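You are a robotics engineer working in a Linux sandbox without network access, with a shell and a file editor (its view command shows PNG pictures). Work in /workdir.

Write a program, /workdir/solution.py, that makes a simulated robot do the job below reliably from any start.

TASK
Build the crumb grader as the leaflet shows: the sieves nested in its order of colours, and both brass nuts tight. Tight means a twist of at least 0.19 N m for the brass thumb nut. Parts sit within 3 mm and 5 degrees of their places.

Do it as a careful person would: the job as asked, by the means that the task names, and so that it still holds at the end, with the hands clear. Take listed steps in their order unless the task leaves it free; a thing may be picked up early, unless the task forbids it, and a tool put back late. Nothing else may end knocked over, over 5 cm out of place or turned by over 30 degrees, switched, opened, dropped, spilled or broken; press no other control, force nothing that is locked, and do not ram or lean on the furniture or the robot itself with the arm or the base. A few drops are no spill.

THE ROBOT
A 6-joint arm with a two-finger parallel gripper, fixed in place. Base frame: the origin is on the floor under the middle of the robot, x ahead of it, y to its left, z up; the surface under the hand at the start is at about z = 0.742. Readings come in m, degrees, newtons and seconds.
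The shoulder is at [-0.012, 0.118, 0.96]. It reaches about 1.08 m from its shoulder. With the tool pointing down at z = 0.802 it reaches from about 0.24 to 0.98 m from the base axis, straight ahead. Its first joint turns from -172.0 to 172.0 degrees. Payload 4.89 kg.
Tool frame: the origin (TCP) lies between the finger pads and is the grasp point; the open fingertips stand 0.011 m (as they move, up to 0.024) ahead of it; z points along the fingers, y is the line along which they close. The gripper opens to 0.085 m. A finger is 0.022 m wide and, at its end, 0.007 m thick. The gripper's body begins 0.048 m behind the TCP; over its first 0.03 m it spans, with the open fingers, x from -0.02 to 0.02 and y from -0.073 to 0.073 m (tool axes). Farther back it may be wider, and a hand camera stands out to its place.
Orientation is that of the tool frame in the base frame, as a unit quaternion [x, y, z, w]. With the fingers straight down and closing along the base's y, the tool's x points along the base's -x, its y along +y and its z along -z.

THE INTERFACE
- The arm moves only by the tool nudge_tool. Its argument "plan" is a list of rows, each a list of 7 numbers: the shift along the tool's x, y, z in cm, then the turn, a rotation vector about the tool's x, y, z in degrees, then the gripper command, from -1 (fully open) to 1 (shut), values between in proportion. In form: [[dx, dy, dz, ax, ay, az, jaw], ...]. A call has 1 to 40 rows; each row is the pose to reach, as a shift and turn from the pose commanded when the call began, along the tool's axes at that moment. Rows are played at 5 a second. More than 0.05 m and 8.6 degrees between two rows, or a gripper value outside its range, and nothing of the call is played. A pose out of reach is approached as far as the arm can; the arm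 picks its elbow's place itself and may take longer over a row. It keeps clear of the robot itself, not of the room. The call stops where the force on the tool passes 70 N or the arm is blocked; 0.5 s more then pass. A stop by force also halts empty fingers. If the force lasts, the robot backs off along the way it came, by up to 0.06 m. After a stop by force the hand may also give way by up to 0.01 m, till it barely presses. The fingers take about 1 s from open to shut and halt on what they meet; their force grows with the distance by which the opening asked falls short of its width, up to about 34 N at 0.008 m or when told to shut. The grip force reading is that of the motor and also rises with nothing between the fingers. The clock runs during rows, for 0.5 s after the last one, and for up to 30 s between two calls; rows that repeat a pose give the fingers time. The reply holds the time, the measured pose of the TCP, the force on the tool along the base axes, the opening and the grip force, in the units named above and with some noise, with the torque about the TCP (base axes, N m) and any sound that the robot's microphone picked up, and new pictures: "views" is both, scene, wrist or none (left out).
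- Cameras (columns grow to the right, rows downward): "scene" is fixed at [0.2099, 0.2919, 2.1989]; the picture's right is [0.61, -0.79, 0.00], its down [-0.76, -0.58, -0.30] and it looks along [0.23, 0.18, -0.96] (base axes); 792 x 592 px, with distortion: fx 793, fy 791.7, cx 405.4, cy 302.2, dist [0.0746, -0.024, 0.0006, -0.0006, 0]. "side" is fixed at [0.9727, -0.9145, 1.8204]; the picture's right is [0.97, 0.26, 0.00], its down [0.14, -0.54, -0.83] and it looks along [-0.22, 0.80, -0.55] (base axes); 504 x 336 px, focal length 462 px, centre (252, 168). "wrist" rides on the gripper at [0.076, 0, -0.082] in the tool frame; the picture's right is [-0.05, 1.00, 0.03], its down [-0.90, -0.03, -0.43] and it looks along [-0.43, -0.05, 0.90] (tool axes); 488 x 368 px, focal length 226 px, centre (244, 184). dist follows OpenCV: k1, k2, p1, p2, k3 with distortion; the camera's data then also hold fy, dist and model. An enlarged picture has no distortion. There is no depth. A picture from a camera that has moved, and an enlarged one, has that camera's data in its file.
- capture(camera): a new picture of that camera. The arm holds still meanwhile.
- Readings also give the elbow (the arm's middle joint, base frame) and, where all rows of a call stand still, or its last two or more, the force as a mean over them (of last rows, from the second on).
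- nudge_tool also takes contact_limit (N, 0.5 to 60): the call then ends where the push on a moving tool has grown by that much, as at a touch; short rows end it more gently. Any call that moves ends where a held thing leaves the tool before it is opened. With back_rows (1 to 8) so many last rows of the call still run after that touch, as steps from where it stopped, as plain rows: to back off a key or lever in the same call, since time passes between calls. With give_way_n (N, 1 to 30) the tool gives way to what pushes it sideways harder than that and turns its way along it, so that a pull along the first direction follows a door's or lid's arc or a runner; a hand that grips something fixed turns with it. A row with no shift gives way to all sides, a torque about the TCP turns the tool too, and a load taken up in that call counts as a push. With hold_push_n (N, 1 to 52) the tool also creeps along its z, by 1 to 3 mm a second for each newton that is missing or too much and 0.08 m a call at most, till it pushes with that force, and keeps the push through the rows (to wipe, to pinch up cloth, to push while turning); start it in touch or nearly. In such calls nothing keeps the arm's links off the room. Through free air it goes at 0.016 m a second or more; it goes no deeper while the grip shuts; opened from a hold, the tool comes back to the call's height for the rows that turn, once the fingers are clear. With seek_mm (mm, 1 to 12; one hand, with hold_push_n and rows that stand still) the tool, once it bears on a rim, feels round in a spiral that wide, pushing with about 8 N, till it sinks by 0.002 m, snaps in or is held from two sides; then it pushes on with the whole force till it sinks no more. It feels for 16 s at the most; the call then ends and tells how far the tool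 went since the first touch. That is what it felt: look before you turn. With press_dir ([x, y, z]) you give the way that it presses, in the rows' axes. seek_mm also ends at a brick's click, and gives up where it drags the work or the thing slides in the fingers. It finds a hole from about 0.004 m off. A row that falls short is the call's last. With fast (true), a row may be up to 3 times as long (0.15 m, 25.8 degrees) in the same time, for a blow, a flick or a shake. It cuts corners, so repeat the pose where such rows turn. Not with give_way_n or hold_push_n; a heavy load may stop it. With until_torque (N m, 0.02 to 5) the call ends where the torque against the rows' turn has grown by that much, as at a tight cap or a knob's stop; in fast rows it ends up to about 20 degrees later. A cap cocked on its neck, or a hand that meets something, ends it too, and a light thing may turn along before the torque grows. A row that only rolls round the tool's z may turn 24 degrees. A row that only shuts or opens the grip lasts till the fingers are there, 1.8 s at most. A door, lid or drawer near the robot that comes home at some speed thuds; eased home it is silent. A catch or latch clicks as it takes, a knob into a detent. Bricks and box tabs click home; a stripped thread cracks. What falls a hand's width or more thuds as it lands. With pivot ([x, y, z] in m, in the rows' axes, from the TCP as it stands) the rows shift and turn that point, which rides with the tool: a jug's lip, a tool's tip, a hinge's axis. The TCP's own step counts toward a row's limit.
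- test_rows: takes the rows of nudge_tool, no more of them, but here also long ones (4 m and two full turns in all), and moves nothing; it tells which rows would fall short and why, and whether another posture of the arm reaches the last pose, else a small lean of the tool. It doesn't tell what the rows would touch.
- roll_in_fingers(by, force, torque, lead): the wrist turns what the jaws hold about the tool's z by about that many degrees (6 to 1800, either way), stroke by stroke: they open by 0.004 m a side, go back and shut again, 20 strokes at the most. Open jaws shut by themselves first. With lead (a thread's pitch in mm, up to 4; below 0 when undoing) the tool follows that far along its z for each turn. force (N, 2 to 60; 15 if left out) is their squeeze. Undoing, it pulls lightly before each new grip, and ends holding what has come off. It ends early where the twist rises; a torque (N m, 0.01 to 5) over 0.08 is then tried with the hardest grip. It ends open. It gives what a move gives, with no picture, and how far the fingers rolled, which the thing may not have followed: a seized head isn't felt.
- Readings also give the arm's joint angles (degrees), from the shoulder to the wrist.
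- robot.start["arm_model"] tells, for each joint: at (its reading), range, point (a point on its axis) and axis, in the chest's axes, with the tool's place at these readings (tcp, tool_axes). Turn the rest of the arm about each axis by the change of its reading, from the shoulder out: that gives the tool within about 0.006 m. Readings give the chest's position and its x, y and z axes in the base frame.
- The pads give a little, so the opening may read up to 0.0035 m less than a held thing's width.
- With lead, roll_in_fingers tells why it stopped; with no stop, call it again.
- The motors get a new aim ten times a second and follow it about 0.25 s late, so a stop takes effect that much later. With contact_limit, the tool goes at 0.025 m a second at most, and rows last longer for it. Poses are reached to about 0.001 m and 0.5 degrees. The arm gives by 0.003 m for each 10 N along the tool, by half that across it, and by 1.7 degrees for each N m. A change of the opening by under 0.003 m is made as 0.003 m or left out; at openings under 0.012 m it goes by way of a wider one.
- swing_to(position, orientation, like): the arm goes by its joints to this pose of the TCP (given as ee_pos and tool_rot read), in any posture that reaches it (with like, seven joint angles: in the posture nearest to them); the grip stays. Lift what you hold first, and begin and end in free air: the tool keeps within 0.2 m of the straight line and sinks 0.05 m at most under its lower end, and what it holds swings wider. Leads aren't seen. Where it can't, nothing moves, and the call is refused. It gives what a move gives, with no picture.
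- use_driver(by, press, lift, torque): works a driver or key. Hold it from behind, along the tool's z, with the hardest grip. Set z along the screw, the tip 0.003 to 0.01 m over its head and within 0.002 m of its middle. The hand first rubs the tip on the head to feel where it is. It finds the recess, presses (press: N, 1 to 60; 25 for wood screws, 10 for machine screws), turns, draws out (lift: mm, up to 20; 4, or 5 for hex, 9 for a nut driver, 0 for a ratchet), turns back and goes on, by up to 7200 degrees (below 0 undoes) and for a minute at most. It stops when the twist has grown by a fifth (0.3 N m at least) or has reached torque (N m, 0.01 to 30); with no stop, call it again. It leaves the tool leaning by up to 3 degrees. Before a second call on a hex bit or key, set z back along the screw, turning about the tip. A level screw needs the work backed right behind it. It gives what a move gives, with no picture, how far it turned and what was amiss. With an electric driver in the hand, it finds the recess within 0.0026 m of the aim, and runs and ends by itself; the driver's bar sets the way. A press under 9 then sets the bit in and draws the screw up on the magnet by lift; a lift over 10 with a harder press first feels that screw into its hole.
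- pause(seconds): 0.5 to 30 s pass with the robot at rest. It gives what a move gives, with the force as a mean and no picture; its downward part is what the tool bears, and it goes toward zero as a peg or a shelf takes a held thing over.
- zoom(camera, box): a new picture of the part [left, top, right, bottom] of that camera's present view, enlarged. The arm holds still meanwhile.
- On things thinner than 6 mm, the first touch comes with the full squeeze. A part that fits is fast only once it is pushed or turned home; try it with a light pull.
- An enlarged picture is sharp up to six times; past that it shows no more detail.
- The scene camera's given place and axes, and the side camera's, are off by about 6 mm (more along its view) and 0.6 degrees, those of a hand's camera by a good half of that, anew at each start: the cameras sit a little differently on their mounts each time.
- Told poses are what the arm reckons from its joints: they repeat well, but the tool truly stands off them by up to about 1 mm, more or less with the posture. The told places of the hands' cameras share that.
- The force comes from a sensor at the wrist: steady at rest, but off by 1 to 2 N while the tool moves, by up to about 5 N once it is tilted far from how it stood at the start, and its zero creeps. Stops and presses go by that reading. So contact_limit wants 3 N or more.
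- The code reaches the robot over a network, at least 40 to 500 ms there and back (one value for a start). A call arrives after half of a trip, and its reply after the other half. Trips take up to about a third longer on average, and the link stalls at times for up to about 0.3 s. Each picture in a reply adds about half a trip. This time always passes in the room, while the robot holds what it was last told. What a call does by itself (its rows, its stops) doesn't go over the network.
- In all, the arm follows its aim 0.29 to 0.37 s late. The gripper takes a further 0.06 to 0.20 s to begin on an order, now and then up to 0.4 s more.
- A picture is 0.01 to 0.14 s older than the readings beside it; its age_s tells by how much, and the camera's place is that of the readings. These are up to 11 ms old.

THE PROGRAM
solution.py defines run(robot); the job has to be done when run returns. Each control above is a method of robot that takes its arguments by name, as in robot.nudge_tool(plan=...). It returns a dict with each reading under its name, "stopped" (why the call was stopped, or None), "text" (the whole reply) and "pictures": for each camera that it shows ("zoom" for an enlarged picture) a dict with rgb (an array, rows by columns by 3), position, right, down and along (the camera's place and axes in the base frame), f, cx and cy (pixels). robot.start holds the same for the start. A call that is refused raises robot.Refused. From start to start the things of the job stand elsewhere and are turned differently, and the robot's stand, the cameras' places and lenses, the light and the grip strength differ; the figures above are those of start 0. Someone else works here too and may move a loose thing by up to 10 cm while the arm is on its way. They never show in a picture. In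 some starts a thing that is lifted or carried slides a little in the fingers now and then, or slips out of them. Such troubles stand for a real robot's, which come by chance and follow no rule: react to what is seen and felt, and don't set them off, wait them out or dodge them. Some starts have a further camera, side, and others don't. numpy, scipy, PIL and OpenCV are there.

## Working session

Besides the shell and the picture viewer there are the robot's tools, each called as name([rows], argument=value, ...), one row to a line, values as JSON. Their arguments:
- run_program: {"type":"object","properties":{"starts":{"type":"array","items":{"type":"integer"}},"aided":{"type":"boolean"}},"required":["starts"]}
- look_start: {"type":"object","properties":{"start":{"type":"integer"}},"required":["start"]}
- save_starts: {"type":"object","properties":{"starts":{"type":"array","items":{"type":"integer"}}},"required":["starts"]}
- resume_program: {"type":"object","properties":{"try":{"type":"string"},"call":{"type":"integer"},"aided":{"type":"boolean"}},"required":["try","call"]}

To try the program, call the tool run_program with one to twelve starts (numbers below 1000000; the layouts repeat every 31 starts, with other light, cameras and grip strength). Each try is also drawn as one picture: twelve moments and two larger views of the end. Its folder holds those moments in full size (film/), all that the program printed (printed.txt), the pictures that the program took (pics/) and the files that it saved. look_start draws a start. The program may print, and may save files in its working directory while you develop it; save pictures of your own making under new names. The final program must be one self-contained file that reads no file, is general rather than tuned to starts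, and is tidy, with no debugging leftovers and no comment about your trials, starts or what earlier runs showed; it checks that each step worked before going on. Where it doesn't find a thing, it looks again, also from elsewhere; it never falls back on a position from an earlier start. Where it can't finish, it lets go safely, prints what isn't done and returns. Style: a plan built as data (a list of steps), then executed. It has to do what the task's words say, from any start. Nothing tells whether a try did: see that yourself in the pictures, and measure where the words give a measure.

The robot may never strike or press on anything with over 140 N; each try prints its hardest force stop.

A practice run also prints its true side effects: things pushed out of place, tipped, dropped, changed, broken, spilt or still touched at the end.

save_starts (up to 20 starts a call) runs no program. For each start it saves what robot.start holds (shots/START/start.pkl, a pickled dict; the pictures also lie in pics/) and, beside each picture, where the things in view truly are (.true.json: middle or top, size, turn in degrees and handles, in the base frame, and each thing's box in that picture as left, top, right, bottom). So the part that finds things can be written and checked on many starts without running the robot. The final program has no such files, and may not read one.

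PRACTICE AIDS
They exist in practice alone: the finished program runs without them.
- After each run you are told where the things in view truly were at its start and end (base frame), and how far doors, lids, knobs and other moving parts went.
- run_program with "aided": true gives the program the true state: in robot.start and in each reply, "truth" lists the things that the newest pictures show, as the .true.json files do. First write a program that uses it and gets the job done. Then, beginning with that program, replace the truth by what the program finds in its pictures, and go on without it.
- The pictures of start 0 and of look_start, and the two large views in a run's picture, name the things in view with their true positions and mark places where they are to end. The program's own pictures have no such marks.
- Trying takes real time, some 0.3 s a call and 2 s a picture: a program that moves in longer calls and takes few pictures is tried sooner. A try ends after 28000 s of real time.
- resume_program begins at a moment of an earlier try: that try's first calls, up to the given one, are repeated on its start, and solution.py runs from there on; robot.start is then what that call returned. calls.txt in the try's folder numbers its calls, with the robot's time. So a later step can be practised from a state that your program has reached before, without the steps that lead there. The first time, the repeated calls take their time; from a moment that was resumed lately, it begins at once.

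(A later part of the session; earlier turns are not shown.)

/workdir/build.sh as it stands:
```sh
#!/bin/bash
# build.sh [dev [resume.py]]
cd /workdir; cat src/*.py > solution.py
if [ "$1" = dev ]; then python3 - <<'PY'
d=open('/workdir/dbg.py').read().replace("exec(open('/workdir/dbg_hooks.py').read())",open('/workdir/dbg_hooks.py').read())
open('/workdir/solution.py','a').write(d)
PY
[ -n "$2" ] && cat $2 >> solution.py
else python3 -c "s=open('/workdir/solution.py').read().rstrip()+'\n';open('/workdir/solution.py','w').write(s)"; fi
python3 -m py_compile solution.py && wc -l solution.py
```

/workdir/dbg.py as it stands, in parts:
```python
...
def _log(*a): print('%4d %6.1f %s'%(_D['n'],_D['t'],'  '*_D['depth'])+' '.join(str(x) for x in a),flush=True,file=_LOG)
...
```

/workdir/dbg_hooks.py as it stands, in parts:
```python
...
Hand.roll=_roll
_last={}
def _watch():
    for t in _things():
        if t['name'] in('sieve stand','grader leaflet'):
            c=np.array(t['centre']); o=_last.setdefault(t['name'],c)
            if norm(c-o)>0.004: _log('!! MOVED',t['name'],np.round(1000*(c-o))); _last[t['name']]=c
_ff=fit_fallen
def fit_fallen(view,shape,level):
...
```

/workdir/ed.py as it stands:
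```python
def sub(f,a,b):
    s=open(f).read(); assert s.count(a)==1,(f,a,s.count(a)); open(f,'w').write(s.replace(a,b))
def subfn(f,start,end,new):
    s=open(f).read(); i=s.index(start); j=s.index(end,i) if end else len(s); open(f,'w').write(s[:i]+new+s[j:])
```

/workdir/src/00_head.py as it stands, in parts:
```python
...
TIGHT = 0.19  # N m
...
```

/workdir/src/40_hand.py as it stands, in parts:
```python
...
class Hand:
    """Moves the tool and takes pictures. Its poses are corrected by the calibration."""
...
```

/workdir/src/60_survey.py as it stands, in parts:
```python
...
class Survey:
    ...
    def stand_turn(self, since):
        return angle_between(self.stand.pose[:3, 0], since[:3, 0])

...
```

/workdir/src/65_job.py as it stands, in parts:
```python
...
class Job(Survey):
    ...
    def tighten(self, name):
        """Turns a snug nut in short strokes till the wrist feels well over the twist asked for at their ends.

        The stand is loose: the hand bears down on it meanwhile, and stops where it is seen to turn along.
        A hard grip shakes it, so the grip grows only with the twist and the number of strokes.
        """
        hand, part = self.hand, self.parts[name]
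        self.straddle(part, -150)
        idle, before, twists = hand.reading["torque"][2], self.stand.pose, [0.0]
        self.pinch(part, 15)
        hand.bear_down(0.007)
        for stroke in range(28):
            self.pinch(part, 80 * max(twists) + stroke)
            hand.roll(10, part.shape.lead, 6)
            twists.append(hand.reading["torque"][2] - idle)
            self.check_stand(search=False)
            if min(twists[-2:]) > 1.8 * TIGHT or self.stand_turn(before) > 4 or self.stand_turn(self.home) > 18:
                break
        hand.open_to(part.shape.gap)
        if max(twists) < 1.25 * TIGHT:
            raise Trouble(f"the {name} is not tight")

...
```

```bash
cd /workdir && ./build.sh dev && cat tw.py && cat > chk.py <<'E'
import sys,glob,re
for d in sorted(glob.glob('runs/%s*'%sys.argv[1])):
    print(d,open(d+'/printed.txt').read().strip().split('\n')[-1])
E
```

```text
2025 solution.py
import sys,glob,re
for d in sorted(glob.glob('runs/%s*'%sys.argv[1])):
    out=[];g=''
    for l in open(d+'/log.txt'):
        if 'hold_push' in l: g=re.search(r' g ([0-9.]+)',l).group(1)
        if re.search(r'^ *\d+ +[\d.]+ tighten\(',l): out.append('\n   '+l.split('(')[1][:3]); first=True
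        m=re.search(r'stroke (\d+) T \[.*?, .*?, (.*?)\] F \[.*?, .*?, (.*?)\] g .*before: ?(.*)',l)
        if m:
            if first: out.append('{%s}'%m.group(4).replace('.0','').replace('stand ','').replace('nuts ','')+' F%.0f'%float(m.group(3))); first=False
            out.append(('*' if m.group(1)=='12' else '')+str(round(100*float(m.group(2)))))
            last=m; gg=float(re.search(r' g ([0-9.]+)',l).group(1))
            if abs(gg-globals().get('g0',0))>4: out.append('(g%.0f)'%gg); g0=gg
        if out and ('SAVED' in l or 'withdraw' in l) and not first: out.append('F%.0f'%float(last.group(3))); first=True
    print(d,'grip',g,' '.join(out))
```

run_program(starts=[31000,31002,31004,31005,31006,31008,31009,31010,31011,31012,31014,31015])

```text
start 31000: the program ran to its end; ended at 930 s after 488 calls; force stops 0; side effects: none; picture: runs/048_start31000/film.png
truly, at the start (base frame, m): sieve stand middle [0.518, 0.572, 0.823], turned -55.0 degrees; bottom pan middle [0.229, 0.663, 0.757], turned 61.0 degrees; blue sieve middle [0.499, 0.925, 0.757], turned -63.0 degrees; green sieve middle [0.717, 0.24, 0.757], turned -102.0 degrees; yellow sieve middle [0.241, 0.862, 0.757], turned 37.0 degrees; red sieve middle [0.638, 0.418, 0.757], turned 160.0 degrees; sieve lid middle [0.867, 0.42, 0.758], turned 39.0 degrees; clamp bar middle [0.445, 0.763, 0.747], turned -40.0 degrees; brass thumb nut middle [0.729, 0.516, 0.751], turned 47.0 degrees; brass thumb nut middle [0.95, 0.17, 0.751], turned -11.0 degrees
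truly, at the end (base frame, m): sieve stand middle [0.518, 0.572, 0.823], turned -55.0 degrees; bottom pan middle [0.518, 0.572, 0.775], turned 120.0 degrees; blue sieve middle [0.517, 0.572, 0.798], turned -85.0 degrees; green sieve middle [0.516, 0.573, 0.822], turned -44.0 degrees; yellow sieve middle [0.516, 0.573, 0.845], turned 39.0 degrees; red sieve middle [0.518, 0.572, 0.868], turned -164.0 degrees; sieve lid middle [0.517, 0.572, 0.892], turned 69.0 degrees; clamp bar middle [0.517, 0.572, 0.891], turned -55.0 degrees; brass thumb nut middle [0.557, 0.516, 0.906], turned 83.0 degrees; brass thumb nut middle [0.478, 0.628, 0.906], turned 96.0 degrees
seat the lid: stopped in row 5: the held thing left the tool; the commanded pose is now the measured one
The grader is built and both nuts are tight.

start 31002: the program ran to its end; ended at 886 s after 480 calls; force stops 0; side effects: none; picture: runs/048_start31002/film.png
truly, at the start (base frame, m): sieve stand middle [0.612, 0.21, 0.824], turned -106.0 degrees; bottom pan middle [1.007, 0.208, 0.759], turned 106.0 degrees; blue sieve middle [0.481, 0.465, 0.759], turned -38.0 degrees; green sieve middle [0.886, -0.016, 0.759], turned 123.0 degrees; yellow sieve middle [0.499, 0.62, 0.759], turned 171.0 degrees; red sieve middle [0.69, 0.003, 0.759], turned -105.0 degrees; sieve lid middle [0.327, 0.774, 0.76], turned -43.0 degrees; clamp bar middle [0.344, 0.343, 0.749], turned 138.0 degrees; brass thumb nut middle [0.771, 0.204, 0.754], turned 29.0 degrees; brass thumb nut middle [0.695, -0.135, 0.754], turned -166.0 degrees; grader leaflet middle [0.775, 0.46, 0.876], turned -56.0 degrees
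truly, at the end (base frame, m): sieve stand middle [0.616, 0.21, 0.824], turned -112.0 degrees; bottom pan middle [0.616, 0.21, 0.776], turned -146.0 degrees; blue sieve middle [0.616, 0.21, 0.799], turned -49.0 degrees; green sieve middle [0.616, 0.21, 0.822], turned 154.0 degrees; yellow sieve middle [0.616, 0.211, 0.845], turned 119.0 degrees; red sieve middle [0.615, 0.21, 0.868], turned -80.0 degrees; sieve lid middle [0.615, 0.211, 0.892], turned -113.0 degrees; clamp bar middle [0.616, 0.211, 0.891], turned 69.0 degrees; brass thumb nut middle [0.591, 0.148, 0.905], turned 5.0 degrees; brass thumb nut middle [0.64, 0.273, 0.905], turned 127.0 degrees
seat the lid: stopped in row 16: the held thing left the tool; the commanded pose is now the measured one
The grader is built and both nuts are tight.

start 31004: the program ran to its end; ended at 1199 s after 517 calls; force stops 0; side effects: none; picture: runs/048_start31004/film.png
truly, at the start (base frame, m): sieve stand middle [0.624, 0.009, 0.826], turned 69.0 degrees; bottom pan middle [0.628, 0.197, 0.764], turned -70.0 degrees; blue sieve middle [0.483, 0.542, 0.764], turned -81.0 degrees; green sieve middle [0.83, 0.233, 0.764], turned 33.0 degrees; yellow sieve middle [0.656, -0.385, 0.764], turned 79.0 degrees; red sieve middle [0.518, -0.169, 0.764], turned -170.0 degrees; sieve lid middle [0.93, -0.416, 0.764], turned 104.0 degrees; clamp bar middle [0.917, 0.43, 0.754], turned -122.0 degrees; brass thumb nut middle [0.696, -0.231, 0.758], turned 105.0 degrees; brass thumb nut middle [0.73, -0.124, 0.758], turned -63.0 degrees
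truly, at the end (base frame, m): sieve stand middle [0.624, 0.009, 0.826], turned 70.0 degrees; bottom pan middle [0.623, 0.009, 0.78], turned -22.0 degrees; blue sieve middle [0.624, 0.009, 0.802], turned 167.0 degrees; green sieve middle [0.624, 0.009, 0.824], turned 51.0 degrees; yellow sieve middle [0.623, 0.009, 0.846], turned 137.0 degrees; red sieve middle [0.623, 0.009, 0.869], turned -132.0 degrees; sieve lid middle [0.623, 0.009, 0.891], turned 123.0 degrees; clamp bar middle [0.623, 0.009, 0.89], turned -110.0 degrees; brass thumb nut middle [0.601, -0.052, 0.903], turned -130.0 degrees; brass thumb nut middle [0.646, 0.07, 0.904], turned 123.0 degrees
The grader is built and both nuts are tight.

start 31005: the program ran to its end; ended at 896 s after 504 calls; force stops 0; side effects: none; picture: runs/048_start31005/film.png
truly, at the start (base frame, m): sieve stand middle [0.782, -0.118, 0.83], turned 154.0 degrees; bottom pan middle [0.645, -0.648, 0.765], turned 76.0 degrees; blue sieve middle [0.764, 0.039, 0.765], turned 71.0 degrees; green sieve middle [0.956, 0.35, 0.765], turned 25.0 degrees; yellow sieve middle [0.739, 0.191, 0.765], turned -118.0 degrees; red sieve middle [0.918, -0.445, 0.765], turned 86.0 degrees; sieve lid middle [0.751, -0.435, 0.765], turned -96.0 degrees; clamp bar middle [0.896, 0.185, 0.755], turned 168.0 degrees; brass thumb nut middle [0.645, -0.337, 0.759], turned -135.0 degrees; brass thumb nut middle [0.906, -0.6, 0.759], turned -106.0 degrees
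truly, at the end (base frame, m): sieve stand middle [0.782, -0.118, 0.83], turned 154.0 degrees; bottom pan middle [0.782, -0.118, 0.782], turned 110.0 degrees; blue sieve middle [0.783, -0.118, 0.805], turned 65.0 degrees; green sieve middle [0.783, -0.118, 0.828], turned 29.0 degrees; yellow sieve middle [0.783, -0.118, 0.851], turned -144.0 degrees; red sieve middle [0.783, -0.118, 0.874], turned 130.0 degrees; sieve lid middle [0.782, -0.118, 0.897], turned -72.0 degrees; clamp bar middle [0.783, -0.118, 0.896], turned 154.0 degrees; brass thumb nut middle [0.722, -0.088, 0.91], turned -80.0 degrees; brass thumb nut middle [0.842, -0.147, 0.91], turned -92.0 degrees
The grader is built and both nuts are tight.

start 31006: the program ran to its end; ended at 956 s after 513 calls; force stops 0; side effects: none; picture: runs/048_start31006/film.png
truly, at the start (base frame, m): sieve stand middle [0.733, 0.101, 0.83], turned 82.0 degrees; bottom pan middle [0.697, -0.085, 0.764], turned -98.0 degrees; blue sieve middle [0.549, -0.142, 0.764], turned -68.0 degrees; green sieve middle [0.573, 0.187, 0.764], turned 69.0 degrees; yellow sieve middle [0.624, 0.57, 0.764], turned 173.0 degrees; red sieve middle [0.742, 0.355, 0.764], turned 123.0 degrees; sieve lid middle [0.691, -0.353, 0.764], turned 30.0 degrees; clamp bar middle [0.799, 0.502, 0.754], turned -28.0 degrees; brass thumb nut middle [0.867, -0.368, 0.758], turned 20.0 degrees; brass thumb nut middle [0.805, -0.061, 0.758], turned 45.0 degrees
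truly, at the end (base frame, m): sieve stand middle [0.733, 0.101, 0.83], turned 82.0 degrees; bottom pan middle [0.733, 0.101, 0.781], turned 5.0 degrees; blue sieve middle [0.733, 0.101, 0.805], turned -6.0 degrees; green sieve middle [0.733, 0.101, 0.828], turned 80.0 degrees; yellow sieve middle [0.734, 0.101, 0.852], turned 154.0 degrees; red sieve middle [0.733, 0.101, 0.875], turned 125.0 degrees; sieve lid middle [0.733, 0.1, 0.899], turned 62.0 degrees; clamp bar middle [0.734, 0.101, 0.898], turned -98.0 degrees; brass thumb nut middle [0.743, 0.169, 0.913], turned 61.0 degrees; brass thumb nut middle [0.723, 0.033, 0.912], turned -56.0 degrees
seat the green sieve: the green sieve is not in the fingers as it should be
The grader is built and both nuts are tight.

start 31008: the program ran to its end; ended at 1000 s after 496 calls; force stops 0; side effects: none; picture: runs/048_start31008/film.png
truly, at the start (base frame, m): sieve stand middle [0.796, 0.11, 0.818], turned 0.0 degrees; bottom pan middle [1.0, -0.255, 0.751], turned 81.0 degrees; blue sieve middle [0.695, 0.271, 0.751], turned -73.0 degrees; green sieve middle [0.712, 0.44, 0.751], turned 110.0 degrees; yellow sieve middle [0.812, -0.06, 0.751], turned -120.0 degrees; red sieve middle [0.781, -0.328, 0.751], turned 42.0 degrees; sieve lid middle [0.71, 0.623, 0.751], turned -16.0 degrees; clamp bar middle [0.922, 0.525, 0.74], turned 169.0 degrees; brass thumb nut middle [0.779, -0.213, 0.745], turned 123.0 degrees; brass thumb nut middle [0.863, -0.214, 0.745], turned -175.0 degrees
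truly, at the end (base frame, m): sieve stand middle [0.796, 0.11, 0.818], turned 0.0 degrees; bottom pan middle [0.796, 0.11, 0.768], turned 151.0 degrees; blue sieve middle [0.796, 0.111, 0.792], turned -83.0 degrees; green sieve middle [0.796, 0.11, 0.816], turned 80.0 degrees; yellow sieve middle [0.795, 0.11, 0.839], turned -110.0 degrees; red sieve middle [0.795, 0.111, 0.863], turned 71.0 degrees; sieve lid middle [0.795, 0.111, 0.887], turned -48.0 degrees; clamp bar middle [0.795, 0.111, 0.886], turned 0.0 degrees; brass thumb nut middle [0.727, 0.11, 0.9], turned -74.0 degrees; brass thumb nut middle [0.865, 0.111, 0.901], turned 47.0 degrees
seat the lid: stopped in row 12: the held thing left the tool; the commanded pose is now the measured one
The grader is built and both nuts are tight.

start 31009: the program ran to its end; ended at 893 s after 508 calls; force stops 0; side effects: none; picture: runs/048_start31009/film.png
truly, at the start (base frame, m): sieve stand middle [0.357, 0.501, 0.81], turned -130.0 degrees; bottom pan middle [0.651, 0.309, 0.745], turned -79.0 degrees; blue sieve middle [0.101, 0.65, 0.745], turned -60.0 degrees; green sieve middle [0.622, 0.089, 0.745], turned 23.0 degrees; yellow sieve middle [0.077, 0.853, 0.745], turned -140.0 degrees; red sieve middle [0.815, 0.44, 0.745], turned 70.0 degrees; sieve lid middle [0.184, 0.556, 0.746], turned 88.0 degrees; clamp bar middle [0.289, 0.75, 0.736], turned -44.0 degrees; brass thumb nut middle [0.507, 0.456, 0.74], turned -137.0 degrees; brass thumb nut middle [0.499, 0.55, 0.74], turned -134.0 degrees; grader leaflet middle [0.588, 0.709, 0.871], turned -40.0 degrees
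truly, at the end (base frame, m): sieve stand middle [0.357, 0.501, 0.81], turned -130.0 degrees; bottom pan middle [0.358, 0.501, 0.762], turned -48.0 degrees; blue sieve middle [0.358, 0.501, 0.785], turned -91.0 degrees; green sieve middle [0.358, 0.5, 0.808], turned 73.0 degrees; yellow sieve middle [0.358, 0.5, 0.831], turned -169.0 degrees; red sieve middle [0.357, 0.501, 0.853], turned 84.0 degrees; sieve lid middle [0.357, 0.501, 0.876], turned 68.0 degrees; clamp bar middle [0.357, 0.501, 0.875], turned -130.0 degrees; brass thumb nut middle [0.315, 0.45, 0.889], turned 138.0 degrees; brass thumb nut middle [0.4, 0.551, 0.889], turned -126.0 degrees
seat the red sieve: stopped in row 9: the held thing left the tool; the commanded pose is now the measured one
start the second nut: stopped in row 6: the held thing left the tool; the commanded pose is now the measured one
The grader is built and both nuts are tight.

start 31010: the program ran to its end; ended at 1042 s after 489 calls; force stops 0; side effects: none; picture: runs/048_start31010/film.png
truly, at the start (base frame, m): sieve stand middle [0.337, 0.61, 0.82], turned -57.0 degrees; bottom pan middle [0.349, 0.798, 0.754], turned -41.0 degrees; blue sieve middle [0.529, 0.398, 0.754], turned -58.0 degrees; green sieve middle [0.739, 0.201, 0.754], turned 46.0 degrees; yellow sieve middle [0.429, 0.303, 0.754], turned -35.0 degrees; red sieve middle [0.227, 0.902, 0.754], turned 144.0 degrees; sieve lid middle [0.21, 0.755, 0.755], turned 43.0 degrees; clamp bar middle [0.175, 0.449, 0.744], turned -63.0 degrees; brass thumb nut middle [0.47, 0.451, 0.748], turned 74.0 degrees; brass thumb nut middle [0.783, 0.308, 0.748], turned -128.0 degrees
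truly, at the end (base frame, m): sieve stand middle [0.336, 0.61, 0.82], turned -57.0 degrees; bottom pan middle [0.336, 0.61, 0.772], turned 12.0 degrees; blue sieve middle [0.337, 0.61, 0.795], turned -15.0 degrees; green sieve middle [0.337, 0.61, 0.818], turned 99.0 degrees; yellow sieve middle [0.337, 0.61, 0.841], turned -2.0 degrees; red sieve middle [0.337, 0.61, 0.865], turned 148.0 degrees; sieve lid middle [0.337, 0.609, 0.889], turned 26.0 degrees; clamp bar middle [0.337, 0.61, 0.888], turned -57.0 degrees; brass thumb nut middle [0.374, 0.552, 0.902], turned -80.0 degrees; brass thumb nut middle [0.299, 0.667, 0.902], turned 166.0 degrees
The grader is built and both nuts are tight.

start 31011: the program ran to its end; ended at 946 s after 470 calls; force stops 0; side effects: none; picture: runs/048_start31011/film.png
truly, at the start (base frame, m): sieve stand middle [0.529, 0.095, 0.825], turned -91.0 degrees; bottom pan middle [0.662, 0.13, 0.759], turned 163.0 degrees; blue sieve middle [0.643, -0.251, 0.759], turned -164.0 degrees; green sieve middle [0.441, -0.283, 0.759], turned 1.0 degrees; yellow sieve middle [0.496, 0.487, 0.759], turned 10.0 degrees; red sieve middle [0.701, 0.524, 0.759], turned 50.0 degrees; sieve lid middle [0.598, -0.075, 0.759], turned 18.0 degrees; clamp bar middle [0.711, 0.316, 0.748], turned -79.0 degrees; brass thumb nut middle [0.909, -0.304, 0.753], turned 124.0 degrees; brass thumb nut middle [0.806, -0.19, 0.753], turned 37.0 degrees
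truly, at the end (base frame, m): sieve stand middle [0.541, 0.095, 0.825], turned -104.0 degrees; bottom pan middle [0.541, 0.095, 0.776], turned 45.0 degrees; blue sieve middle [0.541, 0.094, 0.799], turned 172.0 degrees; green sieve middle [0.541, 0.095, 0.823], turned 8.0 degrees; yellow sieve middle [0.541, 0.095, 0.846], turned -63.0 degrees; red sieve middle [0.541, 0.095, 0.87], turned -23.0 degrees; sieve lid middle [0.54, 0.094, 0.894], turned 25.0 degrees; clamp bar middle [0.541, 0.095, 0.893], turned -104.0 degrees; brass thumb nut middle [0.524, 0.028, 0.907], turned 170.0 degrees; brass thumb nut middle [0.557, 0.161, 0.907], turned 105.0 degrees
seat the pan: the pan is not in the fingers as it should be
The grader is built and both nuts are tight.

start 31012: the program ran to its end; ended at 833 s after 496 calls; force stops 0; side effects: none; picture: runs/048_start31012/film.png
truly, at the start (base frame, m): sieve stand middle [0.448, 0.329, 0.819], turned -152.0 degrees; bottom pan middle [0.374, 0.616, 0.755], turned -35.0 degrees; blue sieve middle [0.528, 0.544, 0.755], turned 156.0 degrees; green sieve middle [0.292, 0.455, 0.755], turned 83.0 degrees; yellow sieve middle [0.304, 0.725, 0.755], turned -118.0 degrees; red sieve middle [0.798, 0.113, 0.755], turned 161.0 degrees; sieve lid middle [0.566, 0.197, 0.755], turned -66.0 degrees; clamp bar middle [0.45, 0.859, 0.745], turned -171.0 degrees; brass thumb nut middle [0.708, 0.273, 0.749], turned -140.0 degrees; brass thumb nut middle [0.884, 0.304, 0.749], turned -3.0 degrees
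truly, at the end (base frame, m): sieve stand middle [0.448, 0.329, 0.819], turned -152.0 degrees; bottom pan middle [0.448, 0.329, 0.772], turned -58.0 degrees; blue sieve middle [0.448, 0.329, 0.795], turned 144.0 degrees; green sieve middle [0.448, 0.329, 0.817], turned 62.0 degrees; yellow sieve middle [0.448, 0.329, 0.84], turned -161.0 degrees; red sieve middle [0.448, 0.329, 0.863], turned -171.0 degrees; sieve lid middle [0.448, 0.329, 0.886], turned -48.0 degrees; clamp bar middle [0.448, 0.329, 0.885], turned -151.0 degrees; brass thumb nut middle [0.506, 0.36, 0.899], turned -118.0 degrees; brass thumb nut middle [0.39, 0.297, 0.899], turned -37.0 degrees
The grader is built and both nuts are tight.

start 31014: the program ran to its end; ended at 931 s after 523 calls; force stops 0; side effects: none; picture: runs/048_start31014/film.png
truly, at the start (base frame, m): sieve stand middle [0.538, 0.411, 0.826], turned -31.0 degrees; bottom pan middle [0.247, 0.657, 0.761], turned -128.0 degrees; blue sieve middle [0.769, 0.059, 0.761], turned 108.0 degrees; green sieve middle [0.868, 0.224, 0.761], turned -25.0 degrees; yellow sieve middle [0.637, 0.225, 0.761], turned 149.0 degrees; red sieve middle [0.347, 0.492, 0.761], turned -35.0 degrees; sieve lid middle [0.268, 0.819, 0.761], turned -42.0 degrees; clamp bar middle [0.476, 0.825, 0.751], turned -162.0 degrees; brass thumb nut middle [0.616, 0.114, 0.755], turned -95.0 degrees; brass thumb nut middle [0.975, 0.158, 0.755], turned -70.0 degrees
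truly, at the end (base frame, m): sieve stand middle [0.551, 0.423, 0.826], turned -44.0 degrees; bottom pan middle [0.551, 0.422, 0.778], turned 138.0 degrees; blue sieve middle [0.551, 0.422, 0.801], turned 93.0 degrees; green sieve middle [0.552, 0.423, 0.824], turned -17.0 degrees; yellow sieve middle [0.552, 0.424, 0.847], turned 145.0 degrees; red sieve middle [0.552, 0.423, 0.87], turned -69.0 degrees; sieve lid middle [0.551, 0.423, 0.894], turned -87.0 degrees; clamp bar middle [0.552, 0.423, 0.893], turned 136.0 degrees; brass thumb nut middle [0.599, 0.376, 0.907], turned 73.0 degrees; brass thumb nut middle [0.503, 0.47, 0.907], turned 161.0 degrees
The grader is built and both nuts are tight.

start 31015: the program ran to its end; ended at 890 s after 448 calls; force stops 0; side effects: none; picture: runs/048_start31015/film.png
truly, at the start (base frame, m): sieve stand middle [0.541, 0.56, 0.824], turned -158.0 degrees; bottom pan middle [0.97, 0.392, 0.76], turned 178.0 degrees; blue sieve middle [0.337, 0.508, 0.76], turned 128.0 degrees; green sieve middle [0.379, 0.965, 0.76], turned 72.0 degrees; yellow sieve middle [0.771, 0.275, 0.76], turned 33.0 degrees; red sieve middle [0.311, 0.675, 0.76], turned 57.0 degrees; sieve lid middle [0.572, 0.36, 0.76], turned -137.0 degrees; clamp bar middle [0.41, 0.843, 0.75], turned -157.0 degrees; brass thumb nut middle [0.853, 0.449, 0.754], turned -40.0 degrees; brass thumb nut middle [0.656, 0.486, 0.754], turned -116.0 degrees
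truly, at the end (base frame, m): sieve stand middle [0.541, 0.558, 0.824], turned -161.0 degrees; bottom pan middle [0.54, 0.558, 0.777], turned -119.0 degrees; blue sieve middle [0.541, 0.559, 0.799], turned 108.0 degrees; green sieve middle [0.54, 0.559, 0.822], turned 100.0 degrees; yellow sieve middle [0.541, 0.559, 0.845], turned 62.0 degrees; red sieve middle [0.54, 0.559, 0.868], turned 37.0 degrees; sieve lid middle [0.54, 0.558, 0.891], turned -128.0 degrees; clamp bar middle [0.54, 0.558, 0.89], turned -160.0 degrees; brass thumb nut middle [0.603, 0.58, 0.904], turned -38.0 degrees; brass thumb nut middle [0.478, 0.537, 0.904], turned -158.0 degrees
The grader is built and both nuts are tight.
```

```bash
cd /workdir && python3 tw.py 048 | sed 's/{} //; s/runs.048_//' | cut -c1-150
```

```text
start31000 grip 80.6 
   sec F15 12 (g17) 20 24 26 (g46) 38 36 51 53 F12 
   fir F13 31 (g22) 49 (g45) 54 F11 
   sec F10 18 (g18) 35 65 (g46) 80 (g79) F5
start31002 grip 82.3 
   sec F11 2 (g22) 6 6 0 11 19 73 (g47) 114 (g82) F11 
   fir F11 19 (g23) 8 28 33 (g46) 41 F7 
   sec F19 30 (g20) 104 (g49) 141 (g81) F20
start31004 grip 39.2 
   sec F6 11 (g19) 13 15 19 22 (g23) 26 (g38) 27 30 32 37 35 F5 
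   fir F3 8 (g19) 8 16 8 8 18 11 (g23) 10 25 (g37) 32 33 39 37 F-2 
   sec F16 -5 (g18) 18 13 3 23 (g23) 36 (g38) 24 6 44 50 F14
start31005 grip 80.5 
   sec F12 8 (g22) 10 17 19 21 20 (g46) 26 27 29 29 35 35 F12 
   fir F11 12 (g19) 28 33 (g45) 39 43 F7 
   sec F13 32 (g18) 46 (g44) 55 F10
start31006 grip 38.1 
   sec F15 9 (g18) 13 15 19 25 (g22) 19 (g37) 26 34 37 41 F16 
   fir F8 10 (g18) 30 34 (g37) 41 44 F9 
   sec F15 22 (g18) 31 (g23) 57 (g37) 55 F15
start31008 grip 57.9 
   sec F8 11 (g16) 14 16 21 (g33) 23 26 31 33 38 (g57) 43 F6 
   fir F6 7 (g19) 3 11 8 4 16 25 (g33) 35 43 (g56) F2 
   sec F5 13 (g17) 16 4 20 34 (g35) 21 18 48 (g56) 60 F0
start31009 grip 86.5 
   sec F17 11 (g29) 12 14 18 20 24 27 29 (g50) 35 29 37 47 F13 
   fir F15 24 (g20) 29 41 (g49) 42 F16 
   sec F14 30 (g27) 21 28 55 (g51) 81 F7
start31010 grip 31.8 
   sec F16 7 (g18) 12 15 20 23 (g31) 24 30 32 39 38 F14 
   fir F11 13 (g17) 21 31 34 (g31) 41 44 F11 
   sec F18 39 (g17) 40 (g31) F16
start31011 grip 82.6 
   sec F17 19 (g22) 19 27 23 30 33 (g47) 32 28 34 42 45 F16 
   fir F17 44 (g21) 39 (g48) 49 57 F13 
   sec F16 58 (g19) 71 (g46) F20
start31012 grip 97.2 
   sec F9 3 (g25) 16 17 16 23 26 32 (g58) 35 36 43 34 47 50 F6 
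   fir F10 26 (g29) 37 26 (g34) 14 29 (g30) 45 (g58) 46 F7 
   sec F9 31 (g30) 30 (g35) 12 35 (g30) 28 12 49 (g55) 59 F1
start31014 grip 76.7 
   sec F17 7 (g41) 12 15 17 19 23 27 33 33 42 25 (g74) 31 46 32 F15 
   fir F15 29 (g40) 32 38 31 37 53 F13 
   sec F13 64 (g34) 44 (g73) F12
start31015 grip 87.4 
   sec F19 9 (g48) 16 21 22 21 25 22 27 25 33 23 53 103 (g86) F17 
   fir F13 27 (g20) 26 (g49) 40 40 F13 
   sec F14 40 (g20) 95 (g51) F12
```

```bash
cd /workdir && python3 - <<'E'
from ed import *
sub('src/65_job.py','''            if min(twists[-2:]) > 1.8 * TIGHT or self.stand_turn(before) > 4 or self.stand_turn(self.home) > 18:
''','''            firm = min(twists[-2:]) > 1.8 * TIGHT or twists[-1] > 2.8 * TIGHT
            if firm or self.stand_turn(before) > 4 or self.stand_turn(self.home) > 18:
''')
sub('dbg_hooks.py','''_last={}
''','''_last={}
def _bd(h,d,f=Hand.straddle if False else Job.straddle):
    pass
def _st(j,p,r,f=Job.straddle):
    f(j,p,r); _log('IDLE %.2f'%j.hand.reading['torque'][2],'turn %.1f'%j.stand_turn(j.home))
Job.straddle=_st
''')
sub('tw.py',"        if 'hold_push' in l:","        if out and 'IDLE' in l: out.append('[i%d t%.0f]'%(round(100*float(l.split()[3])),float(l.split()[5])))\n        if 'hold_push' in l:")
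E
./build.sh dev
```

```text
2031 solution.py
```

run_program(starts=[620016,620017,620018,620019,620020,620021,620022,620023,620024,620027,620028,620029])

```text
start 620016: the program ran to its end; ended at 869 s after 453 calls; force stops 0; side effects: none; picture: runs/049_start620016/film.png
truly, at the start (base frame, m): sieve stand middle [0.584, 0.409, 0.818], turned -132.0 degrees; bottom pan middle [0.679, 0.205, 0.751], turned 95.0 degrees; blue sieve middle [0.89, -0.088, 0.751], turned 148.0 degrees; green sieve middle [0.964, 0.191, 0.751], turned -86.0 degrees; yellow sieve middle [0.475, 0.535, 0.751], turned 41.0 degrees; red sieve middle [0.354, 0.82, 0.751], turned -2.0 degrees; sieve lid middle [0.467, 0.693, 0.751], turned 31.0 degrees; clamp bar middle [0.326, 0.505, 0.74], turned -88.0 degrees; brass thumb nut middle [0.783, 0.164, 0.745], turned 152.0 degrees; brass thumb nut middle [0.793, 0.116, 0.745], turned 40.0 degrees
truly, at the end (base frame, m): sieve stand middle [0.583, 0.41, 0.818], turned -132.0 degrees; bottom pan middle [0.583, 0.41, 0.769], turned 113.0 degrees; blue sieve middle [0.583, 0.41, 0.792], turned -154.0 degrees; green sieve middle [0.582, 0.409, 0.816], turned -58.0 degrees; yellow sieve middle [0.583, 0.41, 0.84], turned 29.0 degrees; red sieve middle [0.583, 0.41, 0.864], turned -45.0 degrees; sieve lid middle [0.583, 0.409, 0.888], turned 12.0 degrees; clamp bar middle [0.583, 0.41, 0.887], turned -132.0 degrees; brass thumb nut middle [0.536, 0.358, 0.902], turned -26.0 degrees; brass thumb nut middle [0.63, 0.461, 0.902], turned 16.0 degrees
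seat the pan: the pan is not in the fingers as it should be
The grader is built and both nuts are tight.

start 620017: the program ran to its end; ended at 951 s after 484 calls; force stops 0; side effects: none; picture: runs/049_start620017/film.png
truly, at the start (base frame, m): sieve stand middle [0.436, 0.498, 0.814], turned -30.0 degrees; bottom pan middle [0.673, 0.374, 0.747], turned 6.0 degrees; blue sieve middle [0.142, 0.833, 0.747], turned -16.0 degrees; green sieve middle [0.414, 0.695, 0.747], turned 48.0 degrees; yellow sieve middle [0.99, 0.243, 0.747], turned -148.0 degrees; red sieve middle [0.212, 0.545, 0.747], turned 65.0 degrees; sieve lid middle [0.812, 0.209, 0.748], turned -61.0 degrees; clamp bar middle [0.392, 0.931, 0.737], turned -176.0 degrees; brass thumb nut middle [0.79, 0.427, 0.741], turned -36.0 degrees; brass thumb nut middle [0.768, 0.496, 0.741], turned 0.0 degrees
truly, at the end (base frame, m): sieve stand middle [0.436, 0.498, 0.814], turned -30.0 degrees; bottom pan middle [0.436, 0.497, 0.765], turned -23.0 degrees; blue sieve middle [0.436, 0.497, 0.789], turned -116.0 degrees; green sieve middle [0.436, 0.498, 0.812], turned 27.0 degrees; yellow sieve middle [0.437, 0.498, 0.836], turned -57.0 degrees; red sieve middle [0.436, 0.498, 0.859], turned 35.0 degrees; sieve lid middle [0.436, 0.497, 0.884], turned -21.0 degrees; clamp bar middle [0.436, 0.497, 0.883], turned 150.0 degrees; brass thumb nut middle [0.376, 0.533, 0.897], turned -69.0 degrees; brass thumb nut middle [0.496, 0.463, 0.897], turned -56.0 degrees
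The grader is built and both nuts are tight.

start 620018: the program ran to its end; ended at 971 s after 496 calls; force stops 0; side effects: none; picture: runs/049_start620018/film.png
truly, at the start (base frame, m): sieve stand middle [0.413, 0.504, 0.828], turned 132.0 degrees; bottom pan middle [0.579, 0.429, 0.761], turned 143.0 degrees; blue sieve middle [0.764, 0.179, 0.761], turned 99.0 degrees; green sieve middle [0.356, 0.73, 0.761], turned 141.0 degrees; yellow sieve middle [0.194, 0.828, 0.761], turned -167.0 degrees; red sieve middle [0.54, 0.307, 0.761], turned 153.0 degrees; sieve lid middle [0.112, 0.578, 0.761], turned 25.0 degrees; clamp bar middle [0.315, 0.927, 0.75], turned -36.0 degrees; brass thumb nut middle [0.766, 0.508, 0.755], turned -53.0 degrees; brass thumb nut middle [0.637, 0.543, 0.755], turned 119.0 degrees
truly, at the end (base frame, m): sieve stand middle [0.413, 0.503, 0.828], turned 131.0 degrees; bottom pan middle [0.413, 0.503, 0.778], turned -125.0 degrees; blue sieve middle [0.414, 0.503, 0.802], turned -179.0 degrees; green sieve middle [0.414, 0.503, 0.826], turned 163.0 degrees; yellow sieve middle [0.414, 0.503, 0.85], turned -167.0 degrees; red sieve middle [0.414, 0.504, 0.874], turned 154.0 degrees; sieve lid middle [0.414, 0.504, 0.899], turned 7.0 degrees; clamp bar middle [0.414, 0.504, 0.898], turned -49.0 degrees; brass thumb nut middle [0.46, 0.451, 0.912], turned 64.0 degrees; brass thumb nut middle [0.367, 0.556, 0.912], turned 91.0 degrees
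seat the blue sieve: the blue sieve is not in the fingers as it should be
The grader is built and both nuts are tight.

start 620019: the program ran to its end; ended at 876 s after 488 calls; force stops 0; side effects: none; picture: runs/049_start620019/film.png
truly, at the start (base frame, m): sieve stand middle [0.386, 0.456, 0.826], turned 137.0 degrees; bottom pan middle [0.569, 0.412, 0.76], turned -25.0 degrees; blue sieve middle [0.217, 0.596, 0.76], turned 66.0 degrees; green sieve middle [0.537, 0.253, 0.76], turned -21.0 degrees; yellow sieve middle [0.47, 0.574, 0.76], turned -101.0 degrees; red sieve middle [0.06, 0.649, 0.76], turned -146.0 degrees; sieve lid middle [0.835, 0.228, 0.76], turned 37.0 degrees; clamp bar middle [0.37, 0.84, 0.75], turned 42.0 degrees; brass thumb nut middle [0.653, 0.514, 0.754], turned 103.0 degrees; brass thumb nut middle [0.922, 0.502, 0.754], turned -146.0 degrees
truly, at the end (base frame, m): sieve stand middle [0.386, 0.456, 0.826], turned 137.0 degrees; bottom pan middle [0.386, 0.456, 0.777], turned -87.0 degrees; blue sieve middle [0.386, 0.457, 0.801], turned 13.0 degrees; green sieve middle [0.386, 0.457, 0.824], turned -24.0 degrees; yellow sieve middle [0.385, 0.456, 0.847], turned -134.0 degrees; red sieve middle [0.386, 0.457, 0.871], turned 161.0 degrees; sieve lid middle [0.386, 0.456, 0.895], turned 74.0 degrees; clamp bar middle [0.386, 0.456, 0.894], turned -43.0 degrees; brass thumb nut middle [0.336, 0.503, 0.908], turned 124.0 degrees; brass thumb nut middle [0.435, 0.409, 0.908], turned 103.0 degrees
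seat the blue sieve: the blue sieve is not in the fingers as it should be
The grader is built and both nuts are tight.

start 620020: the program ran to its end; ended at 1029 s after 500 calls; force stops 0; side effects: none; picture: runs/049_start620020/film.png
truly, at the start (base frame, m): sieve stand middle [0.46, 0.498, 0.816], turned -138.0 degrees; bottom pan middle [0.636, 0.447, 0.752], turned -37.0 degrees; blue sieve middle [0.054, 0.775, 0.752], turned 90.0 degrees; green sieve middle [0.71, 0.258, 0.752], turned -6.0 degrees; yellow sieve middle [0.871, 0.193, 0.752], turned 52.0 degrees; red sieve middle [0.414, 0.668, 0.752], turned 19.0 degrees; sieve lid middle [0.21, 0.539, 0.752], turned 46.0 degrees; clamp bar middle [0.279, 0.801, 0.742], turned 92.0 degrees; brass thumb nut middle [0.581, 0.363, 0.746], turned -142.0 degrees; brass thumb nut middle [0.804, 0.47, 0.746], turned 0.0 degrees
truly, at the end (base frame, m): sieve stand middle [0.46, 0.498, 0.816], turned -138.0 degrees; bottom pan middle [0.461, 0.498, 0.769], turned -25.0 degrees; blue sieve middle [0.46, 0.498, 0.792], turned 52.0 degrees; green sieve middle [0.461, 0.498, 0.814], turned 25.0 degrees; yellow sieve middle [0.461, 0.498, 0.837], turned 84.0 degrees; red sieve middle [0.46, 0.498, 0.86], turned 1.0 degrees; sieve lid middle [0.46, 0.498, 0.884], turned 31.0 degrees; clamp bar middle [0.461, 0.498, 0.883], turned 42.0 degrees; brass thumb nut middle [0.51, 0.543, 0.896], turned 138.0 degrees; brass thumb nut middle [0.411, 0.453, 0.896], turned -127.0 degrees
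seat the lid: stopped in row 7: the held thing left the tool; the commanded pose is now the measured one
The grader is built and both nuts are tight.

start 620021: the program ran to its end; ended at 1101 s after 536 calls; force stops 0; side effects: none; picture: runs/049_start620021/film.png
truly, at the start (base frame, m): sieve stand middle [0.569, 0.335, 0.81], turned 39.0 degrees; bottom pan middle [0.444, 0.798, 0.746], turned -73.0 degrees; blue sieve middle [0.832, -0.108, 0.746], turned 47.0 degrees; green sieve middle [0.864, 0.195, 0.746], turned 14.0 degrees; yellow sieve middle [0.382, 0.452, 0.746], turned -123.0 degrees; red sieve middle [0.702, 0.432, 0.746], turned 178.0 degrees; sieve lid middle [0.729, 0.263, 0.746], turned 11.0 degrees; clamp bar middle [0.648, 0.784, 0.736], turned -172.0 degrees; brass thumb nut middle [0.704, 0.021, 0.74], turned 66.0 degrees; brass thumb nut middle [0.974, 0.119, 0.74], turned -38.0 degrees
truly, at the end (base frame, m): sieve stand middle [0.569, 0.335, 0.81], turned 39.0 degrees; bottom pan middle [0.569, 0.335, 0.763], turned -104.0 degrees; blue sieve middle [0.569, 0.335, 0.786], turned 80.0 degrees; green sieve middle [0.569, 0.336, 0.808], turned 37.0 degrees; yellow sieve middle [0.568, 0.335, 0.831], turned -144.0 degrees; red sieve middle [0.568, 0.336, 0.854], turned 177.0 degrees; sieve lid middle [0.568, 0.336, 0.877], turned 21.0 degrees; clamp bar middle [0.569, 0.335, 0.876], turned 39.0 degrees; brass thumb nut middle [0.62, 0.377, 0.89], turned 102.0 degrees; brass thumb nut middle [0.517, 0.293, 0.89], turned -99.0 degrees
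seat the yellow sieve: stopped in row 6: the held thing left the tool; the commanded pose is now the measured one
start the second nut: stopped in row 7: the held thing left the tool; the commanded pose is now the measured one
The grader is built and both nuts are tight.

start 620022: the program ran to its end; ended at 1141 s after 555 calls; force stops 0; side effects: none; picture: runs/049_start620022/film.png
truly, at the start (base frame, m): sieve stand middle [0.538, 0.485, 0.816], turned 100.0 degrees; bottom pan middle [0.723, 0.158, 0.752], turned 11.0 degrees; blue sieve middle [0.719, 0.404, 0.752], turned 140.0 degrees; green sieve middle [0.354, 0.671, 0.752], turned -150.0 degrees; yellow sieve middle [0.179, 0.519, 0.752], turned 133.0 degrees; red sieve middle [0.168, 0.784, 0.752], turned -19.0 degrees; sieve lid middle [0.4, 0.262, 0.753], turned 151.0 degrees; clamp bar middle [-0.032, 0.709, 0.742], turned 79.0 degrees; brass thumb nut middle [0.862, 0.223, 0.747], turned -154.0 degrees; brass thumb nut middle [0.563, 0.246, 0.747], turned 70.0 degrees
truly, at the end (base frame, m): sieve stand middle [0.538, 0.485, 0.816], turned 100.0 degrees; bottom pan middle [0.539, 0.485, 0.769], turned 101.0 degrees; blue sieve middle [0.539, 0.485, 0.791], turned 179.0 degrees; green sieve middle [0.539, 0.485, 0.814], turned -160.0 degrees; yellow sieve middle [0.539, 0.485, 0.836], turned 113.0 degrees; red sieve middle [0.539, 0.485, 0.858], turned -59.0 degrees; sieve lid middle [0.539, 0.485, 0.881], turned 171.0 degrees; clamp bar middle [0.539, 0.484, 0.88], turned 99.0 degrees; brass thumb nut middle [0.527, 0.549, 0.894], turned -41.0 degrees; brass thumb nut middle [0.549, 0.42, 0.894], turned 88.0 degrees
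seat the blue sieve: stopped in row 6: the held thing left the tool; the commanded pose is now the measured one
start the first nut: stopped in row 5: the held thing left the tool; the commanded pose is now the measured one
The grader is built and both nuts are tight.

start 620023: the program ran to its end; ended at 1027 s after 494 calls; force stops 0; side effects: none; picture: runs/049_start620023/film.png
truly, at the start (base frame, m): sieve stand middle [0.44, 0.406, 0.822], turned 16.0 degrees; bottom pan middle [0.675, 0.288, 0.758], turned -157.0 degrees; blue sieve middle [0.336, 0.657, 0.758], turned 136.0 degrees; green sieve middle [0.18, 0.793, 0.758], turned 29.0 degrees; yellow sieve middle [0.472, 0.807, 0.758], turned -52.0 degrees; red sieve middle [0.855, 0.122, 0.758], turned 106.0 degrees; sieve lid middle [0.536, 0.576, 0.759], turned -138.0 degrees; clamp bar middle [0.375, 0.927, 0.748], turned 68.0 degrees; brass thumb nut middle [0.934, 0.151, 0.752], turned 23.0 degrees; brass thumb nut middle [0.863, 0.25, 0.752], turned 160.0 degrees
truly, at the end (base frame, m): sieve stand middle [0.439, 0.407, 0.822], turned 15.0 degrees; bottom pan middle [0.44, 0.407, 0.775], turned -149.0 degrees; blue sieve middle [0.44, 0.407, 0.797], turned 100.0 degrees; green sieve middle [0.44, 0.407, 0.82], turned -6.0 degrees; yellow sieve middle [0.44, 0.407, 0.842], turned -77.0 degrees; red sieve middle [0.44, 0.407, 0.865], turned 143.0 degrees; sieve lid middle [0.439, 0.407, 0.888], turned -153.0 degrees; clamp bar middle [0.439, 0.407, 0.887], turned 16.0 degrees; brass thumb nut middle [0.376, 0.389, 0.9], turned 6.0 degrees; brass thumb nut middle [0.503, 0.424, 0.9], turned 153.0 degrees
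seat the blue sieve: the fingers met something on their way to the blue sieve
seat the red sieve: stopped in row 7: the held thing left the tool; the commanded pose is now the measured one
The grader is built and both nuts are tight.

start 620024: the program ran to its end; ended at 909 s after 491 calls; force stops 0; side effects: none; picture: runs/049_start620024/film.png
truly, at the start (base frame, m): sieve stand middle [0.528, 0.572, 0.82], turned -33.0 degrees; bottom pan middle [0.159, 0.931, 0.757], turned 47.0 degrees; blue sieve middle [0.858, 0.208, 0.757], turned -24.0 degrees; green sieve middle [0.357, 0.713, 0.757], turned -178.0 degrees; yellow sieve middle [0.625, 0.335, 0.757], turned -14.0 degrees; red sieve middle [0.393, 0.494, 0.757], turned -114.0 degrees; sieve lid middle [0.096, 0.64, 0.758], turned -2.0 degrees; clamp bar middle [0.369, 0.916, 0.747], turned 75.0 degrees; brass thumb nut middle [0.71, 0.351, 0.752], turned -91.0 degrees; brass thumb nut middle [0.789, 0.361, 0.752], turned 144.0 degrees
truly, at the end (base frame, m): sieve stand middle [0.528, 0.572, 0.82], turned -32.0 degrees; bottom pan middle [0.529, 0.571, 0.774], turned -25.0 degrees; blue sieve middle [0.529, 0.572, 0.796], turned 74.0 degrees; green sieve middle [0.529, 0.572, 0.818], turned 140.0 degrees; yellow sieve middle [0.529, 0.572, 0.84], turned -6.0 degrees; red sieve middle [0.529, 0.572, 0.863], turned -137.0 degrees; sieve lid middle [0.529, 0.571, 0.885], turned -35.0 degrees; clamp bar middle [0.529, 0.572, 0.884], turned -32.0 degrees; brass thumb nut middle [0.474, 0.607, 0.898], turned 63.0 degrees; brass thumb nut middle [0.583, 0.537, 0.898], turned -144.0 degrees
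The grader is built and both nuts are tight.

start 620027: the program ran to its end; ended at 916 s after 493 calls; force stops 0; side effects: none; picture: runs/049_start620027/film.png
truly, at the start (base frame, m): sieve stand middle [0.713, 0.079, 0.816], turned 10.0 degrees; bottom pan middle [0.907, -0.318, 0.75], turned -61.0 degrees; blue sieve middle [0.534, 0.476, 0.75], turned -114.0 degrees; green sieve middle [0.545, -0.301, 0.75], turned 176.0 degrees; yellow sieve middle [0.613, -0.086, 0.75], turned -88.0 degrees; red sieve middle [0.618, 0.308, 0.75], turned -6.0 degrees; sieve lid middle [0.886, 0.408, 0.751], turned -153.0 degrees; clamp bar middle [0.783, 0.456, 0.74], turned 103.0 degrees; brass thumb nut middle [0.792, -0.222, 0.744], turned 157.0 degrees; brass thumb nut middle [0.704, -0.098, 0.744], turned 148.0 degrees; grader leaflet middle [0.933, 0.127, 0.868], turned -85.0 degrees
truly, at the end (base frame, m): sieve stand middle [0.713, 0.079, 0.816], turned 10.0 degrees; bottom pan middle [0.713, 0.079, 0.768], turned -31.0 degrees; blue sieve middle [0.714, 0.078, 0.791], turned -143.0 degrees; green sieve middle [0.713, 0.079, 0.814], turned -142.0 degrees; yellow sieve middle [0.713, 0.079, 0.838], turned -68.0 degrees; red sieve middle [0.713, 0.079, 0.861], turned -27.0 degrees; sieve lid middle [0.713, 0.079, 0.885], turned -108.0 degrees; clamp bar middle [0.714, 0.08, 0.884], turned 10.0 degrees; brass thumb nut middle [0.781, 0.091, 0.899], turned 176.0 degrees; brass thumb nut middle [0.646, 0.068, 0.898], turned 92.0 degrees
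seat the green sieve: stopped in row 8: the held thing left the tool; the commanded pose is now the measured one
The grader is built and both nuts are tight.

start 620028: the program ran to its end; ended at 1000 s after 505 calls; force stops 0; side effects: none; picture: runs/049_start620028/film.png
truly, at the start (base frame, m): sieve stand middle [0.517, 0.526, 0.818], turned 136.0 degrees; bottom pan middle [0.868, 0.13, 0.751], turned -87.0 degrees; blue sieve middle [0.265, 0.671, 0.751], turned -42.0 degrees; green sieve middle [0.495, 0.231, 0.751], turned -111.0 degrees; yellow sieve middle [0.35, 0.418, 0.751], turned 40.0 degrees; red sieve middle [0.738, 0.281, 0.751], turned 36.0 degrees; sieve lid middle [0.108, 0.821, 0.752], turned -116.0 degrees; clamp bar middle [0.426, 0.859, 0.741], turned 0.0 degrees; brass thumb nut middle [0.873, 0.423, 0.745], turned -143.0 degrees; brass thumb nut middle [0.768, 0.202, 0.745], turned 166.0 degrees
truly, at the end (base frame, m): sieve stand middle [0.517, 0.526, 0.818], turned 136.0 degrees; bottom pan middle [0.518, 0.526, 0.769], turned -118.0 degrees; blue sieve middle [0.517, 0.527, 0.793], turned -96.0 degrees; green sieve middle [0.517, 0.527, 0.816], turned -117.0 degrees; yellow sieve middle [0.517, 0.526, 0.84], turned -12.0 degrees; red sieve middle [0.517, 0.526, 0.864], turned 42.0 degrees; sieve lid middle [0.517, 0.525, 0.888], turned -150.0 degrees; clamp bar middle [0.517, 0.526, 0.887], turned -43.0 degrees; brass thumb nut middle [0.467, 0.574, 0.901], turned -139.0 degrees; brass thumb nut middle [0.567, 0.478, 0.901], turned 131.0 degrees
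seat the yellow sieve: stopped in row 6: the held thing left the tool; the commanded pose is now the measured one
The grader is built and both nuts are tight.

start 620029: the program ran to its end; ended at 940 s after 483 calls; force stops 0; side effects: none; picture: runs/049_start620029/film.png
truly, at the start (base frame, m): sieve stand middle [0.407, 0.574, 0.829], turned 145.0 degrees; bottom pan middle [0.846, 0.462, 0.763], turned -161.0 degrees; blue sieve middle [0.503, 0.388, 0.763], turned 15.0 degrees; green sieve middle [0.129, 0.776, 0.763], turned 157.0 degrees; yellow sieve middle [0.161, 0.984, 0.763], turned 121.0 degrees; red sieve middle [0.754, 0.242, 0.763], turned 113.0 degrees; sieve lid middle [0.53, 0.726, 0.764], turned -177.0 degrees; clamp bar middle [0.285, 0.887, 0.753], turned 124.0 degrees; brass thumb nut middle [0.799, 0.353, 0.757], turned -119.0 degrees; brass thumb nut middle [0.597, 0.572, 0.757], turned 150.0 degrees
truly, at the end (base frame, m): sieve stand middle [0.407, 0.574, 0.829], turned 145.0 degrees; bottom pan middle [0.407, 0.574, 0.781], turned 163.0 degrees; blue sieve middle [0.407, 0.575, 0.804], turned 0.0 degrees; green sieve middle [0.407, 0.574, 0.827], turned 103.0 degrees; yellow sieve middle [0.407, 0.573, 0.85], turned 127.0 degrees; red sieve middle [0.408, 0.574, 0.873], turned 142.0 degrees; sieve lid middle [0.407, 0.574, 0.896], turned -172.0 degrees; clamp bar middle [0.408, 0.574, 0.895], turned 145.0 degrees; brass thumb nut middle [0.462, 0.535, 0.909], turned -10.0 degrees; brass thumb nut middle [0.351, 0.612, 0.91], turned -179.0 degrees
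The grader is built and both nuts are tight.
```

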